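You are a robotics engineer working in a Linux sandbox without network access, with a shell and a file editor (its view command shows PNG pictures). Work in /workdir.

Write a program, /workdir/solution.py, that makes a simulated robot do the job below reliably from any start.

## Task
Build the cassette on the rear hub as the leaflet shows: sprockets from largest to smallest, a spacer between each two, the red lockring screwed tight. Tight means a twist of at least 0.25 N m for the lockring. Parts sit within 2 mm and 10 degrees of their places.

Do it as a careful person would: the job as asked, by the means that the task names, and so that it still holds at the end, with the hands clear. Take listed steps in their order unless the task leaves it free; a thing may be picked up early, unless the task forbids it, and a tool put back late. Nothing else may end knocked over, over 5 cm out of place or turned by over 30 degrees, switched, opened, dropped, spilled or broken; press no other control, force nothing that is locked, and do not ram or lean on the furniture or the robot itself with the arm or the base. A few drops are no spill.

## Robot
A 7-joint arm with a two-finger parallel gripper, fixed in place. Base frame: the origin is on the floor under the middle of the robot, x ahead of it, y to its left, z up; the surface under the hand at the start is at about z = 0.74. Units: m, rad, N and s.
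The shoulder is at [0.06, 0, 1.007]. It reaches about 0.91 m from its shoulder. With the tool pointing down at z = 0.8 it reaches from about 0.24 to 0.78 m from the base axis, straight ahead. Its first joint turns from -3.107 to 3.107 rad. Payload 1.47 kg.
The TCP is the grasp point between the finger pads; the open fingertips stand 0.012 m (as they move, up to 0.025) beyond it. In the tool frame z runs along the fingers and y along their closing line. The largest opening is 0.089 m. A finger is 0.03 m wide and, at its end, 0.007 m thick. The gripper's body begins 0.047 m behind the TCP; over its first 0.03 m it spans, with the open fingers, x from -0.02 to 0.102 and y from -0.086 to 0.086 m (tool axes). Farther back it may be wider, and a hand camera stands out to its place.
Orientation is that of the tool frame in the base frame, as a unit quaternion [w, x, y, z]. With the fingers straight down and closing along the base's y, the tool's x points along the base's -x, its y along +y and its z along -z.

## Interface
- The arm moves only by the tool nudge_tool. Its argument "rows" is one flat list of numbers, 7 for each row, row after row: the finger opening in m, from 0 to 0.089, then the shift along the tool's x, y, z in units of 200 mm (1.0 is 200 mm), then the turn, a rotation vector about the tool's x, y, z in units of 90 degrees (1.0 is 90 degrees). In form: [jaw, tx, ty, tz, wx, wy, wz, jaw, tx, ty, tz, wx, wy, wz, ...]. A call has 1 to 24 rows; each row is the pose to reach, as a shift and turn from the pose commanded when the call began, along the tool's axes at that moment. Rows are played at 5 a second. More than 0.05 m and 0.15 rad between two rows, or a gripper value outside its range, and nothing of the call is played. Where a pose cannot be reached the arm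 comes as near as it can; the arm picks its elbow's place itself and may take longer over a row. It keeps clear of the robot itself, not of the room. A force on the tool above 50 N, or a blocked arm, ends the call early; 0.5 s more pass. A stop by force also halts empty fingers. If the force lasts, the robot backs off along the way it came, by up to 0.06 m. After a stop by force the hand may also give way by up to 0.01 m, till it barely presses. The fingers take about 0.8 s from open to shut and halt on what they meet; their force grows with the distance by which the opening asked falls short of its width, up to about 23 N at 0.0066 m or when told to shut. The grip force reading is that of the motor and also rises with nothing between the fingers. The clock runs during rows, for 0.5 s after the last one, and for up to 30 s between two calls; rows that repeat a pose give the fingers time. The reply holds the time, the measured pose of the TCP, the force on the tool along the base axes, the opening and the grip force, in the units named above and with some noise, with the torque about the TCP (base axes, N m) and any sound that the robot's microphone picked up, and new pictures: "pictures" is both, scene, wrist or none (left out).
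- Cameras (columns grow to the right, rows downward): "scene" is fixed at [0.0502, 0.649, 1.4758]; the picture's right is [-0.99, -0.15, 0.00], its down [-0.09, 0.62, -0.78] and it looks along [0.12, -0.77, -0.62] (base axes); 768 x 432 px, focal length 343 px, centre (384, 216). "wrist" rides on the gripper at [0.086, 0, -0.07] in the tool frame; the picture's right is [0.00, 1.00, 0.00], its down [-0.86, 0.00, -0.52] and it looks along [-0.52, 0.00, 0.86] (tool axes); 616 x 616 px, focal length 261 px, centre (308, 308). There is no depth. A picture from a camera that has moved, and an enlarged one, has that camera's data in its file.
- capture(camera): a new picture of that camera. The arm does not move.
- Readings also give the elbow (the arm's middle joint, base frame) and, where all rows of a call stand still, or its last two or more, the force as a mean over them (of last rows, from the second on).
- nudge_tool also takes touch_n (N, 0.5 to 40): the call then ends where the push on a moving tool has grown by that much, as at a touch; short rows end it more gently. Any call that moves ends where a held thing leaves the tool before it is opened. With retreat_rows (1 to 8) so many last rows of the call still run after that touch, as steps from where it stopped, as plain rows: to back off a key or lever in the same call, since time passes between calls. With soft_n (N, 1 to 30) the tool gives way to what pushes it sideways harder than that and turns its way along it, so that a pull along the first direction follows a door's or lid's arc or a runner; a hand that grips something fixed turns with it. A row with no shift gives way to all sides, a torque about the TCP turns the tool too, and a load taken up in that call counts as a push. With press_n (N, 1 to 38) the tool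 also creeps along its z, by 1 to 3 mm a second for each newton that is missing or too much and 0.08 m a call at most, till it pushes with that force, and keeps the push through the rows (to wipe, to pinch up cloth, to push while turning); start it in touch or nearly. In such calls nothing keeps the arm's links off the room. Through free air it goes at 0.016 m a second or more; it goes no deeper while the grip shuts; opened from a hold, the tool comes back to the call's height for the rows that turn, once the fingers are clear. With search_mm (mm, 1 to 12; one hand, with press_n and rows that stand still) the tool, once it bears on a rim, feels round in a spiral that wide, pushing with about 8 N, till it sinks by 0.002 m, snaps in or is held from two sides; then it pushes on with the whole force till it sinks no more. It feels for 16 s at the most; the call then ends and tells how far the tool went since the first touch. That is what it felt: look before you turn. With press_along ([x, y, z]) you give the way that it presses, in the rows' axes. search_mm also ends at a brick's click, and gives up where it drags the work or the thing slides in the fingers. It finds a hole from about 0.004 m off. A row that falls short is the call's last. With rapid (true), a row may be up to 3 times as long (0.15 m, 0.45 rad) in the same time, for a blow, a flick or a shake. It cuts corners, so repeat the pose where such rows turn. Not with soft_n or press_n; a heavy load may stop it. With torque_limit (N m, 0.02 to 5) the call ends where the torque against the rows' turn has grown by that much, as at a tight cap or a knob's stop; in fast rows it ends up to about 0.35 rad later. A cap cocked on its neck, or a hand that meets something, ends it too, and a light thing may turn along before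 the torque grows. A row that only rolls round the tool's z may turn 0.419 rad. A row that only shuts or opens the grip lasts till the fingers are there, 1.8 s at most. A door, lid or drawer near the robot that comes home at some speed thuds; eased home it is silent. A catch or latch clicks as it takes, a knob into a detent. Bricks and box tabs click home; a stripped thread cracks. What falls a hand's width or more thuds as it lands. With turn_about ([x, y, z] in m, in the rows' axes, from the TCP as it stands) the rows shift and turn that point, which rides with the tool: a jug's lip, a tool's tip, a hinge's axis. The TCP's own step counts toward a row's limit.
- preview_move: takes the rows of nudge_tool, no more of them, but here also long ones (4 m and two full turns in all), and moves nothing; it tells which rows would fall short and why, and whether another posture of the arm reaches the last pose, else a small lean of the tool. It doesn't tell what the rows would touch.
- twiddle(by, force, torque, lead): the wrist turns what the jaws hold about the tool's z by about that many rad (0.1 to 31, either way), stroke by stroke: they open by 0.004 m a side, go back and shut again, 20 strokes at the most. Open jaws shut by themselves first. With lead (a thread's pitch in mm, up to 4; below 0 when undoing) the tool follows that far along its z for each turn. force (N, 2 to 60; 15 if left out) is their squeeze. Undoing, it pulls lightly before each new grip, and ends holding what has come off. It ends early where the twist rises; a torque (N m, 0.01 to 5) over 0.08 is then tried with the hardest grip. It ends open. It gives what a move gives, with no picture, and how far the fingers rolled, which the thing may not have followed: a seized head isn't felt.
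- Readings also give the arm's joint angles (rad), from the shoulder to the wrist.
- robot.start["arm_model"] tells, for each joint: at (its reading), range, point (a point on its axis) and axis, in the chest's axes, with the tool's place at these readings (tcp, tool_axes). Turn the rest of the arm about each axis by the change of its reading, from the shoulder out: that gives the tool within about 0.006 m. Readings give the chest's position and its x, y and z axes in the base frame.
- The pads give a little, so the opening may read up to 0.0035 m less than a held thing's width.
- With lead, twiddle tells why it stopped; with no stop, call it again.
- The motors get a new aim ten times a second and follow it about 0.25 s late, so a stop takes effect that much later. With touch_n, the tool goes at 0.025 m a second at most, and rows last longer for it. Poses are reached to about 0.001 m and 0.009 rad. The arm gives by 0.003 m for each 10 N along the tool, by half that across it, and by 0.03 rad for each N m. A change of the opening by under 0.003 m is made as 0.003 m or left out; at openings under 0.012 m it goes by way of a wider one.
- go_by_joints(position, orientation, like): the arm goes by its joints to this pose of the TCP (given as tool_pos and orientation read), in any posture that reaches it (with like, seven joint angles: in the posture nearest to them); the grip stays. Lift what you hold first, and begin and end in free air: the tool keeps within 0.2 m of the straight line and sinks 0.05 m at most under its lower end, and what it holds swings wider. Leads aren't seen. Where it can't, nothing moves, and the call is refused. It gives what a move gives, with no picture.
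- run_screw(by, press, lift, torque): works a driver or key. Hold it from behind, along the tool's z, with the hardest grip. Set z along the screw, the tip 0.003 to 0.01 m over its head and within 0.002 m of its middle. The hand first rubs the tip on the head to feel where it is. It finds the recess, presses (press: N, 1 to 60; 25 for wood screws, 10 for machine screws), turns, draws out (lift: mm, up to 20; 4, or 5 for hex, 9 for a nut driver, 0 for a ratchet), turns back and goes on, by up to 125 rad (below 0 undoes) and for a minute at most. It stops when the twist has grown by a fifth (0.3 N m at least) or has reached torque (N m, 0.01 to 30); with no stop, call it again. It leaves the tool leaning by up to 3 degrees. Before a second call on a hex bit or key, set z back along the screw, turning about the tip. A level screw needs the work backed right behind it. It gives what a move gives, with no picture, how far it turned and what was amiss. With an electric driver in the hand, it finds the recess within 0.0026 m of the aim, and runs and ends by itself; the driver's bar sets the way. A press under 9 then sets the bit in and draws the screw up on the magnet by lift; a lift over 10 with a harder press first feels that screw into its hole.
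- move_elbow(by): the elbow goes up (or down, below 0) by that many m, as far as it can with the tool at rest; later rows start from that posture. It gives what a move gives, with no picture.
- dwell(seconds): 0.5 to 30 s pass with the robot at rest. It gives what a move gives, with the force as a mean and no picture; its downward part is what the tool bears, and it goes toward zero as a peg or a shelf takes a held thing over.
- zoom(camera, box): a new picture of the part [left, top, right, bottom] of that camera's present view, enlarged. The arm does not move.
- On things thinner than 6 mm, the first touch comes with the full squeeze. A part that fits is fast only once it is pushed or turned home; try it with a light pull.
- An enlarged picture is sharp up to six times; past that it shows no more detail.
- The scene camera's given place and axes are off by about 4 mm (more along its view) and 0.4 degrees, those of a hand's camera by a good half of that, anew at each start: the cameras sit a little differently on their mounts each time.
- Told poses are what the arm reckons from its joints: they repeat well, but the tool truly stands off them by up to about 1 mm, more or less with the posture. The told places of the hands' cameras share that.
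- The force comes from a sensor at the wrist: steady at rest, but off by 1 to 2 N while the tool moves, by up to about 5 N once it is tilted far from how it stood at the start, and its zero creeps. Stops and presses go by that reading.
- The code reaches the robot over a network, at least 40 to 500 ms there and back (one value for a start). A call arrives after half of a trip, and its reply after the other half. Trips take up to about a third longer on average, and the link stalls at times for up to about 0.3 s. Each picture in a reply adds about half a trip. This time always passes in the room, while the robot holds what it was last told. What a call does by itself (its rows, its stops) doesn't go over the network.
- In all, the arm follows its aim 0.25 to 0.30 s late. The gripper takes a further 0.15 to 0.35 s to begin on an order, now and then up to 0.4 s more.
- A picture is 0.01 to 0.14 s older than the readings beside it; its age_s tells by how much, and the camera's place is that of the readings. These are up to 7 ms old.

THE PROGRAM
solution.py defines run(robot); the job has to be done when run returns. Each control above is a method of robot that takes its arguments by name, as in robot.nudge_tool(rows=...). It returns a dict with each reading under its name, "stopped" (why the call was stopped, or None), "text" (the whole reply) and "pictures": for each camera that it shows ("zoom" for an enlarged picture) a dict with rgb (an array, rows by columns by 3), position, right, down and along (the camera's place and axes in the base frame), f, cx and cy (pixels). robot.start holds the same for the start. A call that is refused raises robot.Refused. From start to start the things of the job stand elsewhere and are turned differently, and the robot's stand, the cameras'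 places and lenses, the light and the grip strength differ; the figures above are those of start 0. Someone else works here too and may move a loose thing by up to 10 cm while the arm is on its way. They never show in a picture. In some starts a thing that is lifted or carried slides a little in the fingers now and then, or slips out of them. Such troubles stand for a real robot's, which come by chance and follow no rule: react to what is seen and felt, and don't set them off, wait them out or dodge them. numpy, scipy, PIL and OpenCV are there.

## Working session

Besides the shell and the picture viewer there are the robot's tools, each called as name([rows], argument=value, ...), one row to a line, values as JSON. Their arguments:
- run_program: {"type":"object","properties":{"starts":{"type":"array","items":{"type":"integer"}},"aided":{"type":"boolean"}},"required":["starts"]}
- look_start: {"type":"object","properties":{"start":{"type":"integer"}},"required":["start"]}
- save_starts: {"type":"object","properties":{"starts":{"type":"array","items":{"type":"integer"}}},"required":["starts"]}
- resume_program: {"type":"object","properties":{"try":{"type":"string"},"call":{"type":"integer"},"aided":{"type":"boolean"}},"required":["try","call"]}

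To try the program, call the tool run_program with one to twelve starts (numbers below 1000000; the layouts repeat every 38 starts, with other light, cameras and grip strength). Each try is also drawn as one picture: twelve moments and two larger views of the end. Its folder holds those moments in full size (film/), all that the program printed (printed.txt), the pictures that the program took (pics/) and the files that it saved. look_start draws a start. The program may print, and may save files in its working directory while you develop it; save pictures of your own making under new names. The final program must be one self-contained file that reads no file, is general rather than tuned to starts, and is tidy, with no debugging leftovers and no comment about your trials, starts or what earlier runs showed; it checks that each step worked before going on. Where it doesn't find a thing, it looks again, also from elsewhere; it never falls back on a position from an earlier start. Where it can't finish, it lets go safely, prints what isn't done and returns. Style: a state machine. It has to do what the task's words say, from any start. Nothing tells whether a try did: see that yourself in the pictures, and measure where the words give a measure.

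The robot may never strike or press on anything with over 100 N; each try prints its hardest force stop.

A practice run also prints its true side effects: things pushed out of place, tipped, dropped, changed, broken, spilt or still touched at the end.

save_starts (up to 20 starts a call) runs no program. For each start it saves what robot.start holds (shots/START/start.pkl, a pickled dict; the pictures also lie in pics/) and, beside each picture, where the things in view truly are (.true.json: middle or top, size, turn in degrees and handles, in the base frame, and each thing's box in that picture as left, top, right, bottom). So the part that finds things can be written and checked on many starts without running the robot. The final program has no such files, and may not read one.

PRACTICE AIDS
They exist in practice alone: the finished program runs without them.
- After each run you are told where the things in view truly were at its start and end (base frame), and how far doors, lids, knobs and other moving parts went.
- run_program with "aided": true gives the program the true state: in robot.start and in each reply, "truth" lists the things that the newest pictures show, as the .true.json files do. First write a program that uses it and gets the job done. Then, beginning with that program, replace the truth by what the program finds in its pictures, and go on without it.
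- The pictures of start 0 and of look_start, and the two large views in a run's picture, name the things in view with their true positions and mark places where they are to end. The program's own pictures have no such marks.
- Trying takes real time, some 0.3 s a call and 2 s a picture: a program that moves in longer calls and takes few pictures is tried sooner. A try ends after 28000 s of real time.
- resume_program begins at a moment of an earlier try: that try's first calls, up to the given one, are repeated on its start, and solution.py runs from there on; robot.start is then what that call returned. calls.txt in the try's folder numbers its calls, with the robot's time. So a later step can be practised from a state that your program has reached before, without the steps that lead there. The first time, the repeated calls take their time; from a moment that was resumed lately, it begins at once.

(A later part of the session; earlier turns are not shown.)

run_program(starts=[186,187,188,189,190,191,192,193,194,195,196,197])

```text
start 186: the program ran to its end; ended at 1158 s after 454 calls; force stops 0; side effects: none; picture: runs/070_start186/film.png
truly, at the start (base frame, m): twenty-eight tooth sprocket middle [0.685, 0.009, 0.806], turned -91.0 degrees; sprocket spacer middle [0.557, -0.239, 0.759], turned -126.0 degrees; twenty-four tooth sprocket middle [0.688, 0.134, 0.798], turned -91.0 degrees; sprocket spacer middle [0.513, -0.299, 0.759], turned -126.0 degrees; twenty-one tooth sprocket middle [0.638, 0.135, 0.793], turned -91.0 degrees; sprocket spacer middle [0.469, -0.36, 0.759], turned -126.0 degrees; eighteen tooth sprocket middle [0.636, 0.01, 0.787], turned -91.0 degrees; sprocket spacer middle [0.619, -0.283, 0.759],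 turned -126.0 degrees; sixteen tooth sprocket middle [0.588, 0.01, 0.783], turned -91.0 degrees; sprocket spacer middle [0.575, -0.344, 0.759], turned -126.0 degrees; fourteen tooth sprocket middle [0.59, 0.135, 0.779], turned -91.0 degrees; lockring middle [0.531, -0.405, 0.761], turned -126.0 degrees; spacer board middle [0.544, -0.322, 0.748], turned -126.0 degrees
truly, at the end (base frame, m): twenty-eight tooth sprocket middle [0.66, -0.15, 0.859], turned 150.0 degrees; twenty-four tooth sprocket middle [0.66, -0.15, 0.864], turned 150.0 degrees; twenty-one tooth sprocket middle [0.66, -0.15, 0.87], turned 150.0 degrees; eighteen tooth sprocket middle [0.66, -0.15, 0.875], turned 149.0 degrees; sixteen tooth sprocket middle [0.66, -0.15, 0.881], turned 150.0 degrees; fourteen tooth sprocket middle [0.66, -0.15, 0.886], turned 149.0 degrees; lockring middle [0.66, -0.15, 0.892], turned 1.0 degrees; leaflet middle [0.917, -0.144, 0.873], turned -73.0 degrees; spacer board middle [0.544, -0.322, 0.748], turned -126.0 degrees; sprocket rack middle [0.638, 0.07, 0.751], turned -91.0 degrees
The cassette is built and its lockring is tight.

start 187: the program ran to its end; ended at 1450 s after 585 calls; force stops 0; side effects: none; picture: runs/070_start187/film.png
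truly, at the start (base frame, m): twenty-eight tooth sprocket middle [0.555, 0.288, 0.806], turned -103.0 degrees; sprocket spacer middle [0.541, 0.13, 0.759], turned -85.0 degrees; twenty-four tooth sprocket middle [0.582, 0.41, 0.798], turned -103.0 degrees; sprocket spacer middle [0.547, 0.055, 0.759], turned -85.0 degrees; twenty-one tooth sprocket middle [0.534, 0.42, 0.793], turned -103.0 degrees; sprocket spacer middle [0.553, -0.02, 0.759], turned -85.0 degrees; eighteen tooth sprocket middle [0.507, 0.298, 0.787], turned -103.0 degrees; sprocket spacer middle [0.616, 0.136, 0.759], turned -85.0 degrees; sixteen tooth sprocket middle [0.46, 0.308, 0.783], turned -102.0 degrees; sprocket spacer middle [0.623, 0.061, 0.759], turned -85.0 degrees; fourteen tooth sprocket middle [0.487, 0.431, 0.779], turned -102.0 degrees; lockring middle [0.629, -0.014, 0.761], turned -85.0 degrees; spacer board middle [0.585, 0.058, 0.748], turned -85.0 degrees
truly, at the end (base frame, m): twenty-eight tooth sprocket middle [0.66, 0.251, 0.859], turned -170.0 degrees; twenty-four tooth sprocket middle [0.66, 0.25, 0.864], turned -170.0 degrees; twenty-one tooth sprocket middle [0.66, 0.25, 0.87], turned -171.0 degrees; eighteen tooth sprocket middle [0.66, 0.25, 0.875], turned -131.0 degrees; sixteen tooth sprocket middle [0.66, 0.25, 0.881], turned -171.0 degrees; fourteen tooth sprocket middle [0.66, 0.25, 0.886], turned -169.0 degrees; lockring middle [0.66, 0.25, 0.892], turned 22.0 degrees; leaflet middle [0.88, 0.314, 0.873], turned -81.0 degrees; sprocket rack middle [0.523, 0.356, 0.751], turned -102.0 degrees; spacer board middle [0.585, 0.058, 0.748], turned -85.0 degrees
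spacer: it has shifted in the fingers
spacer: it has shifted in the fingers
spacer: it has shifted in the fingers
18-tooth sprocket: it slipped out of the fingers
The cassette is built and its lockring is tight.

start 188: the program ran to its end; ended at 1091 s after 446 calls; force stops 0; side effects: none; picture: runs/070_start188/film.png
truly, at the start (base frame, m): twenty-eight tooth sprocket middle [0.618, -0.032, 0.806], turned -79.0 degrees; sprocket spacer middle [0.505, -0.288, 0.759], turned -113.0 degrees; twenty-four tooth sprocket middle [0.594, 0.091, 0.798], turned -79.0 degrees; sprocket spacer middle [0.475, -0.357, 0.759], turned -113.0 degrees; twenty-one tooth sprocket middle [0.545, 0.081, 0.793], turned -79.0 degrees; sprocket spacer middle [0.446, -0.426, 0.759], turned -113.0 degrees; eighteen tooth sprocket middle [0.57, -0.041, 0.787], turned -79.0 degrees; sprocket spacer middle [0.575, -0.318, 0.759], turned -113.0 degrees; sixteen tooth sprocket middle [0.523, -0.051, 0.783], turned -79.0 degrees; sprocket spacer middle [0.545, -0.387, 0.759], turned -113.0 degrees; fourteen tooth sprocket middle [0.498, 0.072, 0.779], turned -79.0 degrees; lockring middle [0.516, -0.456, 0.761], turned -113.0 degrees; sprocket rack middle [0.56, 0.018, 0.751], turned -79.0 degrees
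truly, at the end (base frame, m): twenty-eight tooth sprocket middle [0.61, -0.2, 0.859], turned 150.0 degrees; twenty-four tooth sprocket middle [0.61, -0.2, 0.864], turned 150.0 degrees; twenty-one tooth sprocket middle [0.61, -0.2, 0.87], turned 148.0 degrees; eighteen tooth sprocket middle [0.61, -0.2, 0.875], turned 150.0 degrees; sixteen tooth sprocket middle [0.61, -0.2, 0.881], turned 150.0 degrees; fourteen tooth sprocket middle [0.61, -0.2, 0.886], turned 150.0 degrees; lockring middle [0.61, -0.2, 0.892], turned 11.0 degrees; leaflet middle [0.824, -0.189, 0.873], turned -89.0 degrees; spacer board middle [0.511, -0.372, 0.748], turned -113.0 degrees; sprocket rack middle [0.559, 0.018, 0.751], turned -79.0 degrees
The cassette is built and its lockring is tight.

start 189: the program ran to its end; ended at 1394 s after 521 calls; force stops 0; side effects: none; picture: runs/070_start189/film.png
truly, at the start (base frame, m): twenty-eight tooth sprocket middle [0.612, 0.209, 0.806], turned -83.0 degrees; sprocket spacer middle [0.471, -0.081, 0.759], turned -112.0 degrees; twenty-four tooth sprocket middle [0.596, 0.333, 0.798], turned -83.0 degrees; sprocket spacer middle [0.442, -0.15, 0.759], turned -112.0 degrees; twenty-one tooth sprocket middle [0.547, 0.327, 0.793], turned -83.0 degrees; sprocket spacer middle [0.414, -0.219, 0.759], turned -112.0 degrees; eighteen tooth sprocket middle [0.563, 0.203, 0.787], turned -83.0 degrees; sprocket spacer middle [0.541, -0.109, 0.759], turned -112.0 degrees; sixteen tooth sprocket middle [0.515, 0.196, 0.783], turned -83.0 degrees; sprocket spacer middle [0.513, -0.179, 0.759], turned -112.0 degrees; fourteen tooth sprocket middle [0.499, 0.32, 0.779], turned -83.0 degrees; lockring middle [0.485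, -0.248, 0.761], turned -112.0 degrees
truly, at the end (base frame, m): twenty-eight tooth sprocket middle [0.61, 0.0, 0.859], turned 150.0 degrees; twenty-four tooth sprocket middle [0.61, 0.0, 0.864], turned 150.0 degrees; twenty-one tooth sprocket middle [0.61, 0.0, 0.87], turned 150.0 degrees; eighteen tooth sprocket middle [0.61, 0.0, 0.875], turned 151.0 degrees; sixteen tooth sprocket middle [0.61, 0.0, 0.881], turned 150.0 degrees; fourteen tooth sprocket middle [0.61, 0.0, 0.886], turned 150.0 degrees; lockring middle [0.61, 0.0, 0.892], turned -3.0 degrees; leaflet middle [0.874, 0.081, 0.873], turned -108.0 degrees; spacer board middle [0.478, -0.164, 0.748], turned -112.0 degrees; sprocket rack middle [0.557, 0.262, 0.751], turned -83.0 degrees
spacer: it has shifted in the fingers
spacer: it has shifted in the fingers
14-tooth sprocket: it slipped out of the fingers
The cassette is built and its lockring is tight.

start 190: the program ran to its end; ended at 1587 s after 601 calls; force stops 0; side effects: none; picture: runs/070_start190/film.png
truly, at the start (base frame, m): twenty-eight tooth sprocket middle [0.709, 0.019, 0.806], turned -72.0 degrees; sprocket spacer middle [0.586, -0.303, 0.759], turned -125.0 degrees; twenty-four tooth sprocket middle [0.67, 0.138, 0.798], turned -72.0 degrees; sprocket spacer middle [0.543, -0.365, 0.759], turned -125.0 degrees; twenty-one tooth sprocket middle [0.623, 0.122, 0.793], turned -72.0 degrees; sprocket spacer middle [0.499, -0.426, 0.759], turned -125.0 degrees; eighteen tooth sprocket middle [0.663, 0.003, 0.787], turned -72.0 degrees; sprocket spacer middle [0.648, -0.347, 0.759], turned -125.0 degrees; sixteen tooth sprocket middle [0.617, -0.012, 0.783], turned -71.0 degrees; sprocket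 spacer middle [0.605, -0.409, 0.759], turned -125.0 degrees; fourteen tooth sprocket middle [0.577, 0.107, 0.779], turned -71.0 degrees; lockring middle [0.561, -0.47, 0.761], turned -125.0 degrees
truly, at the end (base frame, m): twenty-eight tooth sprocket middle [0.66, -0.2, 0.859], turned 150.0 degrees; twenty-four tooth sprocket middle [0.66, -0.2, 0.864], turned 150.0 degrees; twenty-one tooth sprocket middle [0.66, -0.2, 0.87], turned 149.0 degrees; eighteen tooth sprocket middle [0.66, -0.2, 0.875], turned 150.0 degrees; sixteen tooth sprocket middle [0.66, -0.2, 0.881], turned 150.0 degrees; fourteen tooth sprocket middle [0.66, -0.2, 0.886], turned 151.0 degrees; lockring middle [0.66, -0.2, 0.892], turned -26.0 degrees; leaflet middle [0.877, -0.244, 0.873], turned -93.0 degrees; spacer board middle [0.574, -0.387, 0.748], turned -125.0 degrees; sprocket rack middle [0.646, 0.061, 0.751], turned -71.0 degrees
21-tooth sprocket: it slipped out of the fingers
spacer: it has shifted in the fingers
spacer: it has shifted in the fingers
spacer: it has shifted in the fingers
lockring: it has shifted in the fingers
The cassette is built and its lockring is tight.

start 191: the program ran to its end; ended at 1094 s after 445 calls; force stops 0; side effects: none; picture: runs/070_start191/film.png
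truly, at the start (base frame, m): twenty-eight tooth sprocket middle [0.618, 0.169, 0.806], turned -77.0 degrees; sprocket spacer middle [0.538, -0.15, 0.759], turned -113.0 degrees; twenty-four tooth sprocket middle [0.589, 0.291, 0.798], turned -77.0 degrees; sprocket spacer middle [0.508, -0.219, 0.759], turned -113.0 degrees; twenty-one tooth sprocket middle [0.541, 0.279, 0.793], turned -77.0 degrees; sprocket spacer middle [0.478, -0.288, 0.759], turned -113.0 degrees; eighteen tooth sprocket middle [0.57, 0.158, 0.787], turned -77.0 degrees; sprocket spacer middle [0.608, -0.18, 0.759], turned -113.0 degrees; sixteen tooth sprocket middle [0.523, 0.147, 0.783], turned -77.0 degrees; sprocket spacer middle [0.578, -0.249, 0.759], turned -113.0 degrees; fourteen tooth sprocket middle [0.494, 0.268, 0.779], turned -77.0 degrees; lockring middle [0.548, -0.318, 0.761], turned -113.0 degrees
truly, at the end (base frame, m): twenty-eight tooth sprocket middle [0.61, -0.05, 0.859], turned 150.0 degrees; twenty-four tooth sprocket middle [0.61, -0.05, 0.864], turned 150.0 degrees; twenty-one tooth sprocket middle [0.61, -0.05, 0.87], turned 151.0 degrees; eighteen tooth sprocket middle [0.61, -0.05, 0.875], turned 149.0 degrees; sixteen tooth sprocket middle [0.61, -0.05, 0.881], turned 149.0 degrees; fourteen tooth sprocket middle [0.61, -0.05, 0.886], turned 149.0 degrees; lockring middle [0.61, -0.05, 0.892], turned 15.0 degrees; leaflet middle [0.849, -0.055, 0.873], turned -74.0 degrees; spacer board middle [0.543, -0.234, 0.748], turned -113.0 degrees; sprocket rack middle [0.558, 0.217, 0.751], turned -77.0 degrees
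The cassette is built and its lockring is tight.

start 192: the program ran to its end; ended at 1159 s after 496 calls; force stops 0; side effects: none; picture: runs/070_start192/film.png
truly, at the start (base frame, m): twenty-eight tooth sprocket middle [0.721, 0.147, 0.806], turned -76.0 degrees; sprocket spacer middle [0.599, -0.173, 0.759], turned -114.0 degrees; twenty-four tooth sprocket middle [0.69, 0.268, 0.798], turned -76.0 degrees; sprocket spacer middle [0.568, -0.241, 0.759], turned -114.0 degrees; twenty-one tooth sprocket middle [0.642, 0.256, 0.793], turned -76.0 degrees; sprocket spacer middle [0.538, -0.309, 0.759], turned -114.0 degrees; eighteen tooth sprocket middle [0.673, 0.135, 0.787], turned -76.0 degrees; sprocket spacer middle [0.669, -0.204, 0.759], turned -114.0 degrees; sixteen tooth sprocket middle [0.626, 0.123, 0.783], turned -76.0 degrees; sprocket spacer middle [0.638, -0.272, 0.759], turned -114.0 degrees; fourteen tooth sprocket middle [0.595, 0.244, 0.779], turned -76.0 degrees; lockring middle [0.607, -0.341, 0.761], turned -114.0 degrees
truly, at the end (base frame, m): twenty-eight tooth sprocket middle [0.71, -0.05, 0.859], turned 148.0 degrees; twenty-four tooth sprocket middle [0.71, -0.05, 0.864], turned 150.0 degrees; twenty-one tooth sprocket middle [0.71, -0.05, 0.87], turned 151.0 degrees; eighteen tooth sprocket middle [0.71, -0.05, 0.875], turned 150.0 degrees; sixteen tooth sprocket middle [0.71, -0.05, 0.881], turned 150.0 degrees; fourteen tooth sprocket middle [0.71, -0.05, 0.886], turned 150.0 degrees; lockring middle [0.71, -0.05, 0.892], turned -7.0 degrees; leaflet middle [0.888, 0.09, 0.873], turned -89.0 degrees; spacer board middle [0.603, -0.257, 0.748], turned -114.0 degrees; sprocket rack middle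 [0.659, 0.193, 0.751], turned -76.0 degrees
spacer: it has shifted in the fingers
The cassette is built and its lockring is tight.

start 193: the program ran to its end; ended at 1217 s after 546 calls; force stops 0; side effects: none; picture: runs/070_start193/film.png
truly, at the start (base frame, m): twenty-eight tooth sprocket middle [0.625, 0.113, 0.806], turned -84.0 degrees; sprocket spacer middle [0.557, -0.289, 0.759], turned -86.0 degrees; twenty-four tooth sprocket middle [0.611, 0.238, 0.798], turned -84.0 degrees; sprocket spacer middle [0.563, -0.364, 0.759], turned -86.0 degrees; twenty-one tooth sprocket middle [0.561, 0.232, 0.793], turned -84.0 degrees; sprocket spacer middle [0.569, -0.438, 0.759], turned -86.0 degrees; eighteen tooth sprocket middle [0.576, 0.108, 0.787], turned -84.0 degrees; sprocket spacer middle [0.633, -0.283, 0.759], turned -86.0 degrees; sixteen tooth sprocket middle [0.528, 0.102, 0.783], turned -83.0 degrees; sprocket spacer middle [0.639, -0.358, 0.759], turned -86.0 degrees; fourteen tooth sprocket middle [0.514, 0.226, 0.779], turned -83.0 degrees; lockring middle [0.645, -0.433, 0.761], turned -86.0 degrees
truly, at the end (base frame, m): twenty-eight tooth sprocket middle [0.61, -0.1, 0.859], turned 150.0 degrees; twenty-four tooth sprocket middle [0.61, -0.1, 0.864], turned 150.0 degrees; twenty-one tooth sprocket middle [0.61, -0.1, 0.87], turned 150.0 degrees; eighteen tooth sprocket middle [0.61, -0.099, 0.875], turned 150.0 degrees; sixteen tooth sprocket middle [0.61, -0.099, 0.881], turned 148.0 degrees; fourteen tooth sprocket middle [0.61, -0.1, 0.886], turned 147.0 degrees; lockring middle [0.61, -0.1, 0.892], turned -18.0 degrees; leaflet middle [0.851, -0.062, 0.873], turned -99.0 degrees; spacer board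 middle [0.601, -0.361, 0.748], turned -86.0 degrees; sprocket rack middle [0.57, 0.167, 0.751], turned -83.0 degrees
lockring: it has shifted in the fingers
The cassette is built and its lockring is tight.

start 194: the program ran to its end; ended at 1118 s after 480 calls; force stops 0; side effects: none; picture: runs/070_start194/film.png
truly, at the start (base frame, m): twenty-eight tooth sprocket middle [0.725, -0.084, 0.806], turned -109.0 degrees; sprocket spacer middle [0.485, -0.336, 0.759], turned -61.0 degrees; twenty-four tooth sprocket middle [0.766, 0.034, 0.798], turned -109.0 degrees; sprocket spacer middle [0.521, -0.402, 0.759], turned -61.0 degrees; twenty-one tooth sprocket middle [0.719, 0.051, 0.793], turned -109.0 degrees; sprocket spacer middle [0.557, -0.468, 0.759], turned -61.0 degrees; eighteen tooth sprocket middle [0.679, -0.068, 0.787], turned -109.0 degrees; sprocket spacer middle [0.551, -0.3, 0.759], turned -61.0 degrees; sixteen tooth sprocket middle [0.633, -0.052, 0.783], turned -109.0 degrees; sprocket spacer middle [0.587, -0.365, 0.759], turned -61.0 degrees; fourteen tooth sprocket middle [0.674, 0.066, 0.779], turned -109.0 degrees; lockring middle [0.624, -0.431, 0.761], turned -61.0 degrees
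truly, at the end (base frame, m): twenty-eight tooth sprocket middle [0.66, -0.25, 0.859], turned 110.0 degrees; twenty-four tooth sprocket middle [0.66, -0.25, 0.864], turned 110.0 degrees; twenty-one tooth sprocket middle [0.66, -0.25, 0.87], turned 110.0 degrees; eighteen tooth sprocket middle [0.66, -0.25, 0.875], turned 109.0 degrees; sixteen tooth sprocket middle [0.66, -0.25, 0.881], turned 111.0 degrees; fourteen tooth sprocket middle [0.66, -0.25, 0.886], turned 106.0 degrees; lockring middle [0.66, -0.25, 0.892], turned -36.0 degrees; spacer board middle [0.556, -0.385, 0.748], turned -61.0 degrees; leaflet middle [0.949, -0.308, 0.873], turned -98.0 degrees; sprocket rack middle [0.698, -0.011, 0.751], turned -109.0 degrees
The cassette is built and its lockring is tight.

start 195: the program ran to its end; ended at 1490 s after 595 calls; force stops 0; side effects: none; picture: runs/070_start195/film.png
truly, at the start (base frame, m): twenty-eight tooth sprocket middle [0.698, 0.076, 0.806], turned -89.0 degrees; sprocket spacer middle [0.597, -0.167, 0.759], turned -93.0 degrees; twenty-four tooth sprocket middle [0.694, 0.201, 0.798], turned -89.0 degrees; sprocket spacer middle [0.593, -0.242, 0.759], turned -93.0 degrees; twenty-one tooth sprocket middle [0.645, 0.199, 0.793], turned -89.0 degrees; sprocket spacer middle [0.59, -0.317, 0.759], turned -93.0 degrees; eighteen tooth sprocket middle [0.649, 0.075, 0.787], turned -89.0 degrees; sprocket spacer middle [0.673, -0.17, 0.759], turned -93.0 degrees; sixteen tooth sprocket middle [0.601, 0.073, 0.783], turned -88.0 degrees; sprocket spacer middle [0.669, -0.245, 0.759], turned -93.0 degrees; fourteen tooth sprocket middle [0.597, 0.198, 0.779], turned -88.0 degrees; lockring middle [0.666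, -0.32, 0.761], turned -93.0 degrees
truly, at the end (base frame, m): twenty-eight tooth sprocket middle [0.71, -0.05, 0.859], turned 150.0 degrees; twenty-four tooth sprocket middle [0.71, -0.05, 0.864], turned 149.0 degrees; twenty-one tooth sprocket middle [0.71, -0.05, 0.87], turned 150.0 degrees; eighteen tooth sprocket middle [0.71, -0.05, 0.875], turned 149.0 degrees; sixteen tooth sprocket middle [0.71, -0.05, 0.881], turned 149.0 degrees; fourteen tooth sprocket middle [0.71, -0.05, 0.886], turned 146.0 degrees; lockring middle [0.71, -0.05, 0.892], turned 31.0 degrees; leaflet middle [0.948, 0.032, 0.873], turned -86.0 degrees; sprocket rack middle [0.648, 0.134, 0.751], turned -88.0 degrees; spacer board middle [0.632, -0.244, 0.748], turned -93.0 degrees
spacer: it has shifted in the fingers
spacer: it has shifted in the fingers
spacer: it has shifted in the fingers
spacer: it has shifted in the fingers
spacer: it has shifted in the fingers
The cassette is built and its lockring is tight.

start 196: the program ran to its end; ended at 1064 s after 444 calls; force stops 0; side effects: none; picture: runs/070_start196/film.png
truly, at the start (base frame, m): twenty-eight tooth sprocket middle [0.65, 0.066, 0.806], turned -81.0 degrees; sprocket spacer middle [0.435, -0.301, 0.759], turned -65.0 degrees; twenty-four tooth sprocket middle [0.631, 0.189, 0.798], turned -81.0 degrees; sprocket spacer middle [0.466, -0.369, 0.759], turned -65.0 degrees; twenty-one tooth sprocket middle [0.582, 0.181, 0.793], turned -81.0 degrees; sprocket spacer middle [0.498, -0.437, 0.759], turned -65.0 degrees; eighteen tooth sprocket middle [0.602, 0.058, 0.787], turned -81.0 degrees; sprocket spacer middle [0.503, -0.268, 0.759], turned -65.0 degrees; sixteen tooth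 sprocket middle [0.554, 0.05, 0.783], turned -81.0 degrees; sprocket spacer middle [0.535, -0.336, 0.759], turned -65.0 degrees; fourteen tooth sprocket middle [0.534, 0.174, 0.779], turned -81.0 degrees; lockring middle [0.567, -0.404, 0.761], turned -65.0 degrees; spacer board middle [0.501, -0.352, 0.748], turned -65.0 degrees
truly, at the end (base frame, m): twenty-eight tooth sprocket middle [0.61, -0.15, 0.859], turned 152.0 degrees; twenty-four tooth sprocket middle [0.61, -0.15, 0.864], turned 150.0 degrees; twenty-one tooth sprocket middle [0.61, -0.15, 0.87], turned 149.0 degrees; eighteen tooth sprocket middle [0.61, -0.15, 0.875], turned 149.0 degrees; sixteen tooth sprocket middle [0.61, -0.15, 0.881], turned 149.0 degrees; fourteen tooth sprocket middle [0.61, -0.15, 0.886], turned 146.0 degrees; lockring middle [0.61, -0.15, 0.892], turned 19.0 degrees; leaflet middle [0.847, -0.035, 0.873], turned -104.0 degrees; spacer board middle [0.501, -0.352, 0.748], turned -65.0 degrees; sprocket rack middle [0.592, 0.117, 0.751], turned -81.0 degrees
The cassette is built and its lockring is tight.

start 197: the program ran to its end; ended at 1160 s after 444 calls; force stops 0; side effects: none; picture: runs/070_start197/film.png
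truly, at the start (base frame, m): twenty-eight tooth sprocket middle [0.559, 0.444, 0.806], turned -86.0 degrees; sprocket spacer middle [0.548, 0.113, 0.759], turned -98.0 degrees; twenty-four tooth sprocket middle [0.548, 0.568, 0.798], turned -86.0 degrees; sprocket spacer middle [0.537, 0.039, 0.759], turned -98.0 degrees; twenty-one tooth sprocket middle [0.499, 0.564, 0.793], turned -86.0 degrees; sprocket spacer middle [0.527, -0.035, 0.759], turned -98.0 degrees; eighteen tooth sprocket middle [0.51, 0.44, 0.787], turned -86.0 degrees; sprocket spacer middle [0.623, 0.102, 0.759], turned -98.0 degrees; sixteen tooth sprocket middle [0.462, 0.436, 0.783], turned -85.0 degrees; sprocket spacer middle [0.613, 0.028, 0.759], turned -98.0 degrees; fourteen tooth sprocket middle [0.451, 0.56, 0.779], turned -85.0 degrees; lockring middle [0.602, -0.046, 0.761], turned -98.0 degrees; sprocket rack middle [0.506, 0.5, 0.751], turned -85.0 degrees
truly, at the end (base frame, m): twenty-eight tooth sprocket middle [0.61, 0.3, 0.859], turned -170.0 degrees; twenty-four tooth sprocket middle [0.61, 0.3, 0.864], turned -170.0 degrees; twenty-one tooth sprocket middle [0.61, 0.301, 0.87], turned -169.0 degrees; eighteen tooth sprocket middle [0.61, 0.3, 0.875], turned -171.0 degrees; sixteen tooth sprocket middle [0.61, 0.3, 0.881], turned -171.0 degrees; fourteen tooth sprocket middle [0.61, 0.3, 0.886], turned -172.0 degrees; lockring middle [0.61, 0.3, 0.892], turned 52.0 degrees; leaflet middle [0.832, 0.236, 0.873], turned -93.0 degrees; sprocket rack middle [0.507, 0.5, 0.751], turned -85.0 degrees; spacer board middle [0.575, 0.033, 0.748], turned -98.0 degrees
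The cassette is built and its lockring is tight.
```

```bash
cd /workdir; cmp solution.py runs/070_start195/solution.py && cmp solution.py final_070.py && echo identical; grep -nE "open\(|pickle|truth|#dev|imread|np\.load" solution.py | wc -l; cat runs/070_*/printed.txt | sort | uniq -c; grep -l shifted runs/070_*/printed.txt | wc -l; python3 -c "
import cv2
im=cv2.imread('runs/070_start195/film.png'); cv2.imwrite('v/a.png',im[600:])"
```

```text
identical
0
      1 14-tooth sprocket: it slipped out of the fingers
      1 18-tooth sprocket: it slipped out of the fingers
      1 21-tooth sprocket: it slipped out of the fingers
     12 The cassette is built and its lockring is tight.
      2 lockring: it has shifted in the fingers
     14 spacer: it has shifted in the fingers
6
```

View /workdir/v/a.png

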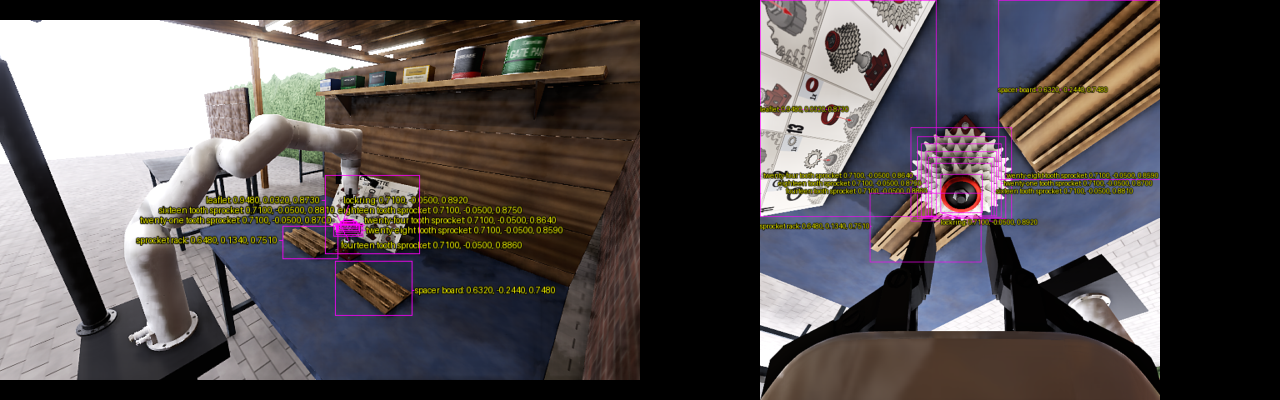

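```bash
cd /workdir && cmp solution.py final_070.py && echo "identical to tested build" && python3 -m py_compile solution.py && echo "compiles" && wc -l solution.py && echo "--- imports" && grep -nE '^(import|from) ' solution.py && echo "--- file access / aids / trial remarks" && (grep -nE 'open\(|np\.load|imread|imwrite|pickle|truth|\.save\(|[Ss]tart [0-9]+|TODO|DEBUG' solution.py || echo none) && echo "--- tries" && ls -dt */ | head -20
```

```text
identical to tested build
compiles
1592 solution.py
--- imports
8:from contextlib import suppress
9:from itertools import product
11:import cv2
12:import numpy as np
13:from scipy.ndimage import map_coordinates
14:from scipy.optimize import least_squares
15:from scipy.spatial.transform import Rotation
--- file access / aids / trial remarks
none
--- tries
__pycache__/
runs/
src_v10/
src_v9/
v/
src_v8/
src/
src_v7/
src_v6/
cases/
cases_old/
src_v5/
src_v4/
shots/
src_v3/
src_v2/
src_v1/
pics/
start0/
```

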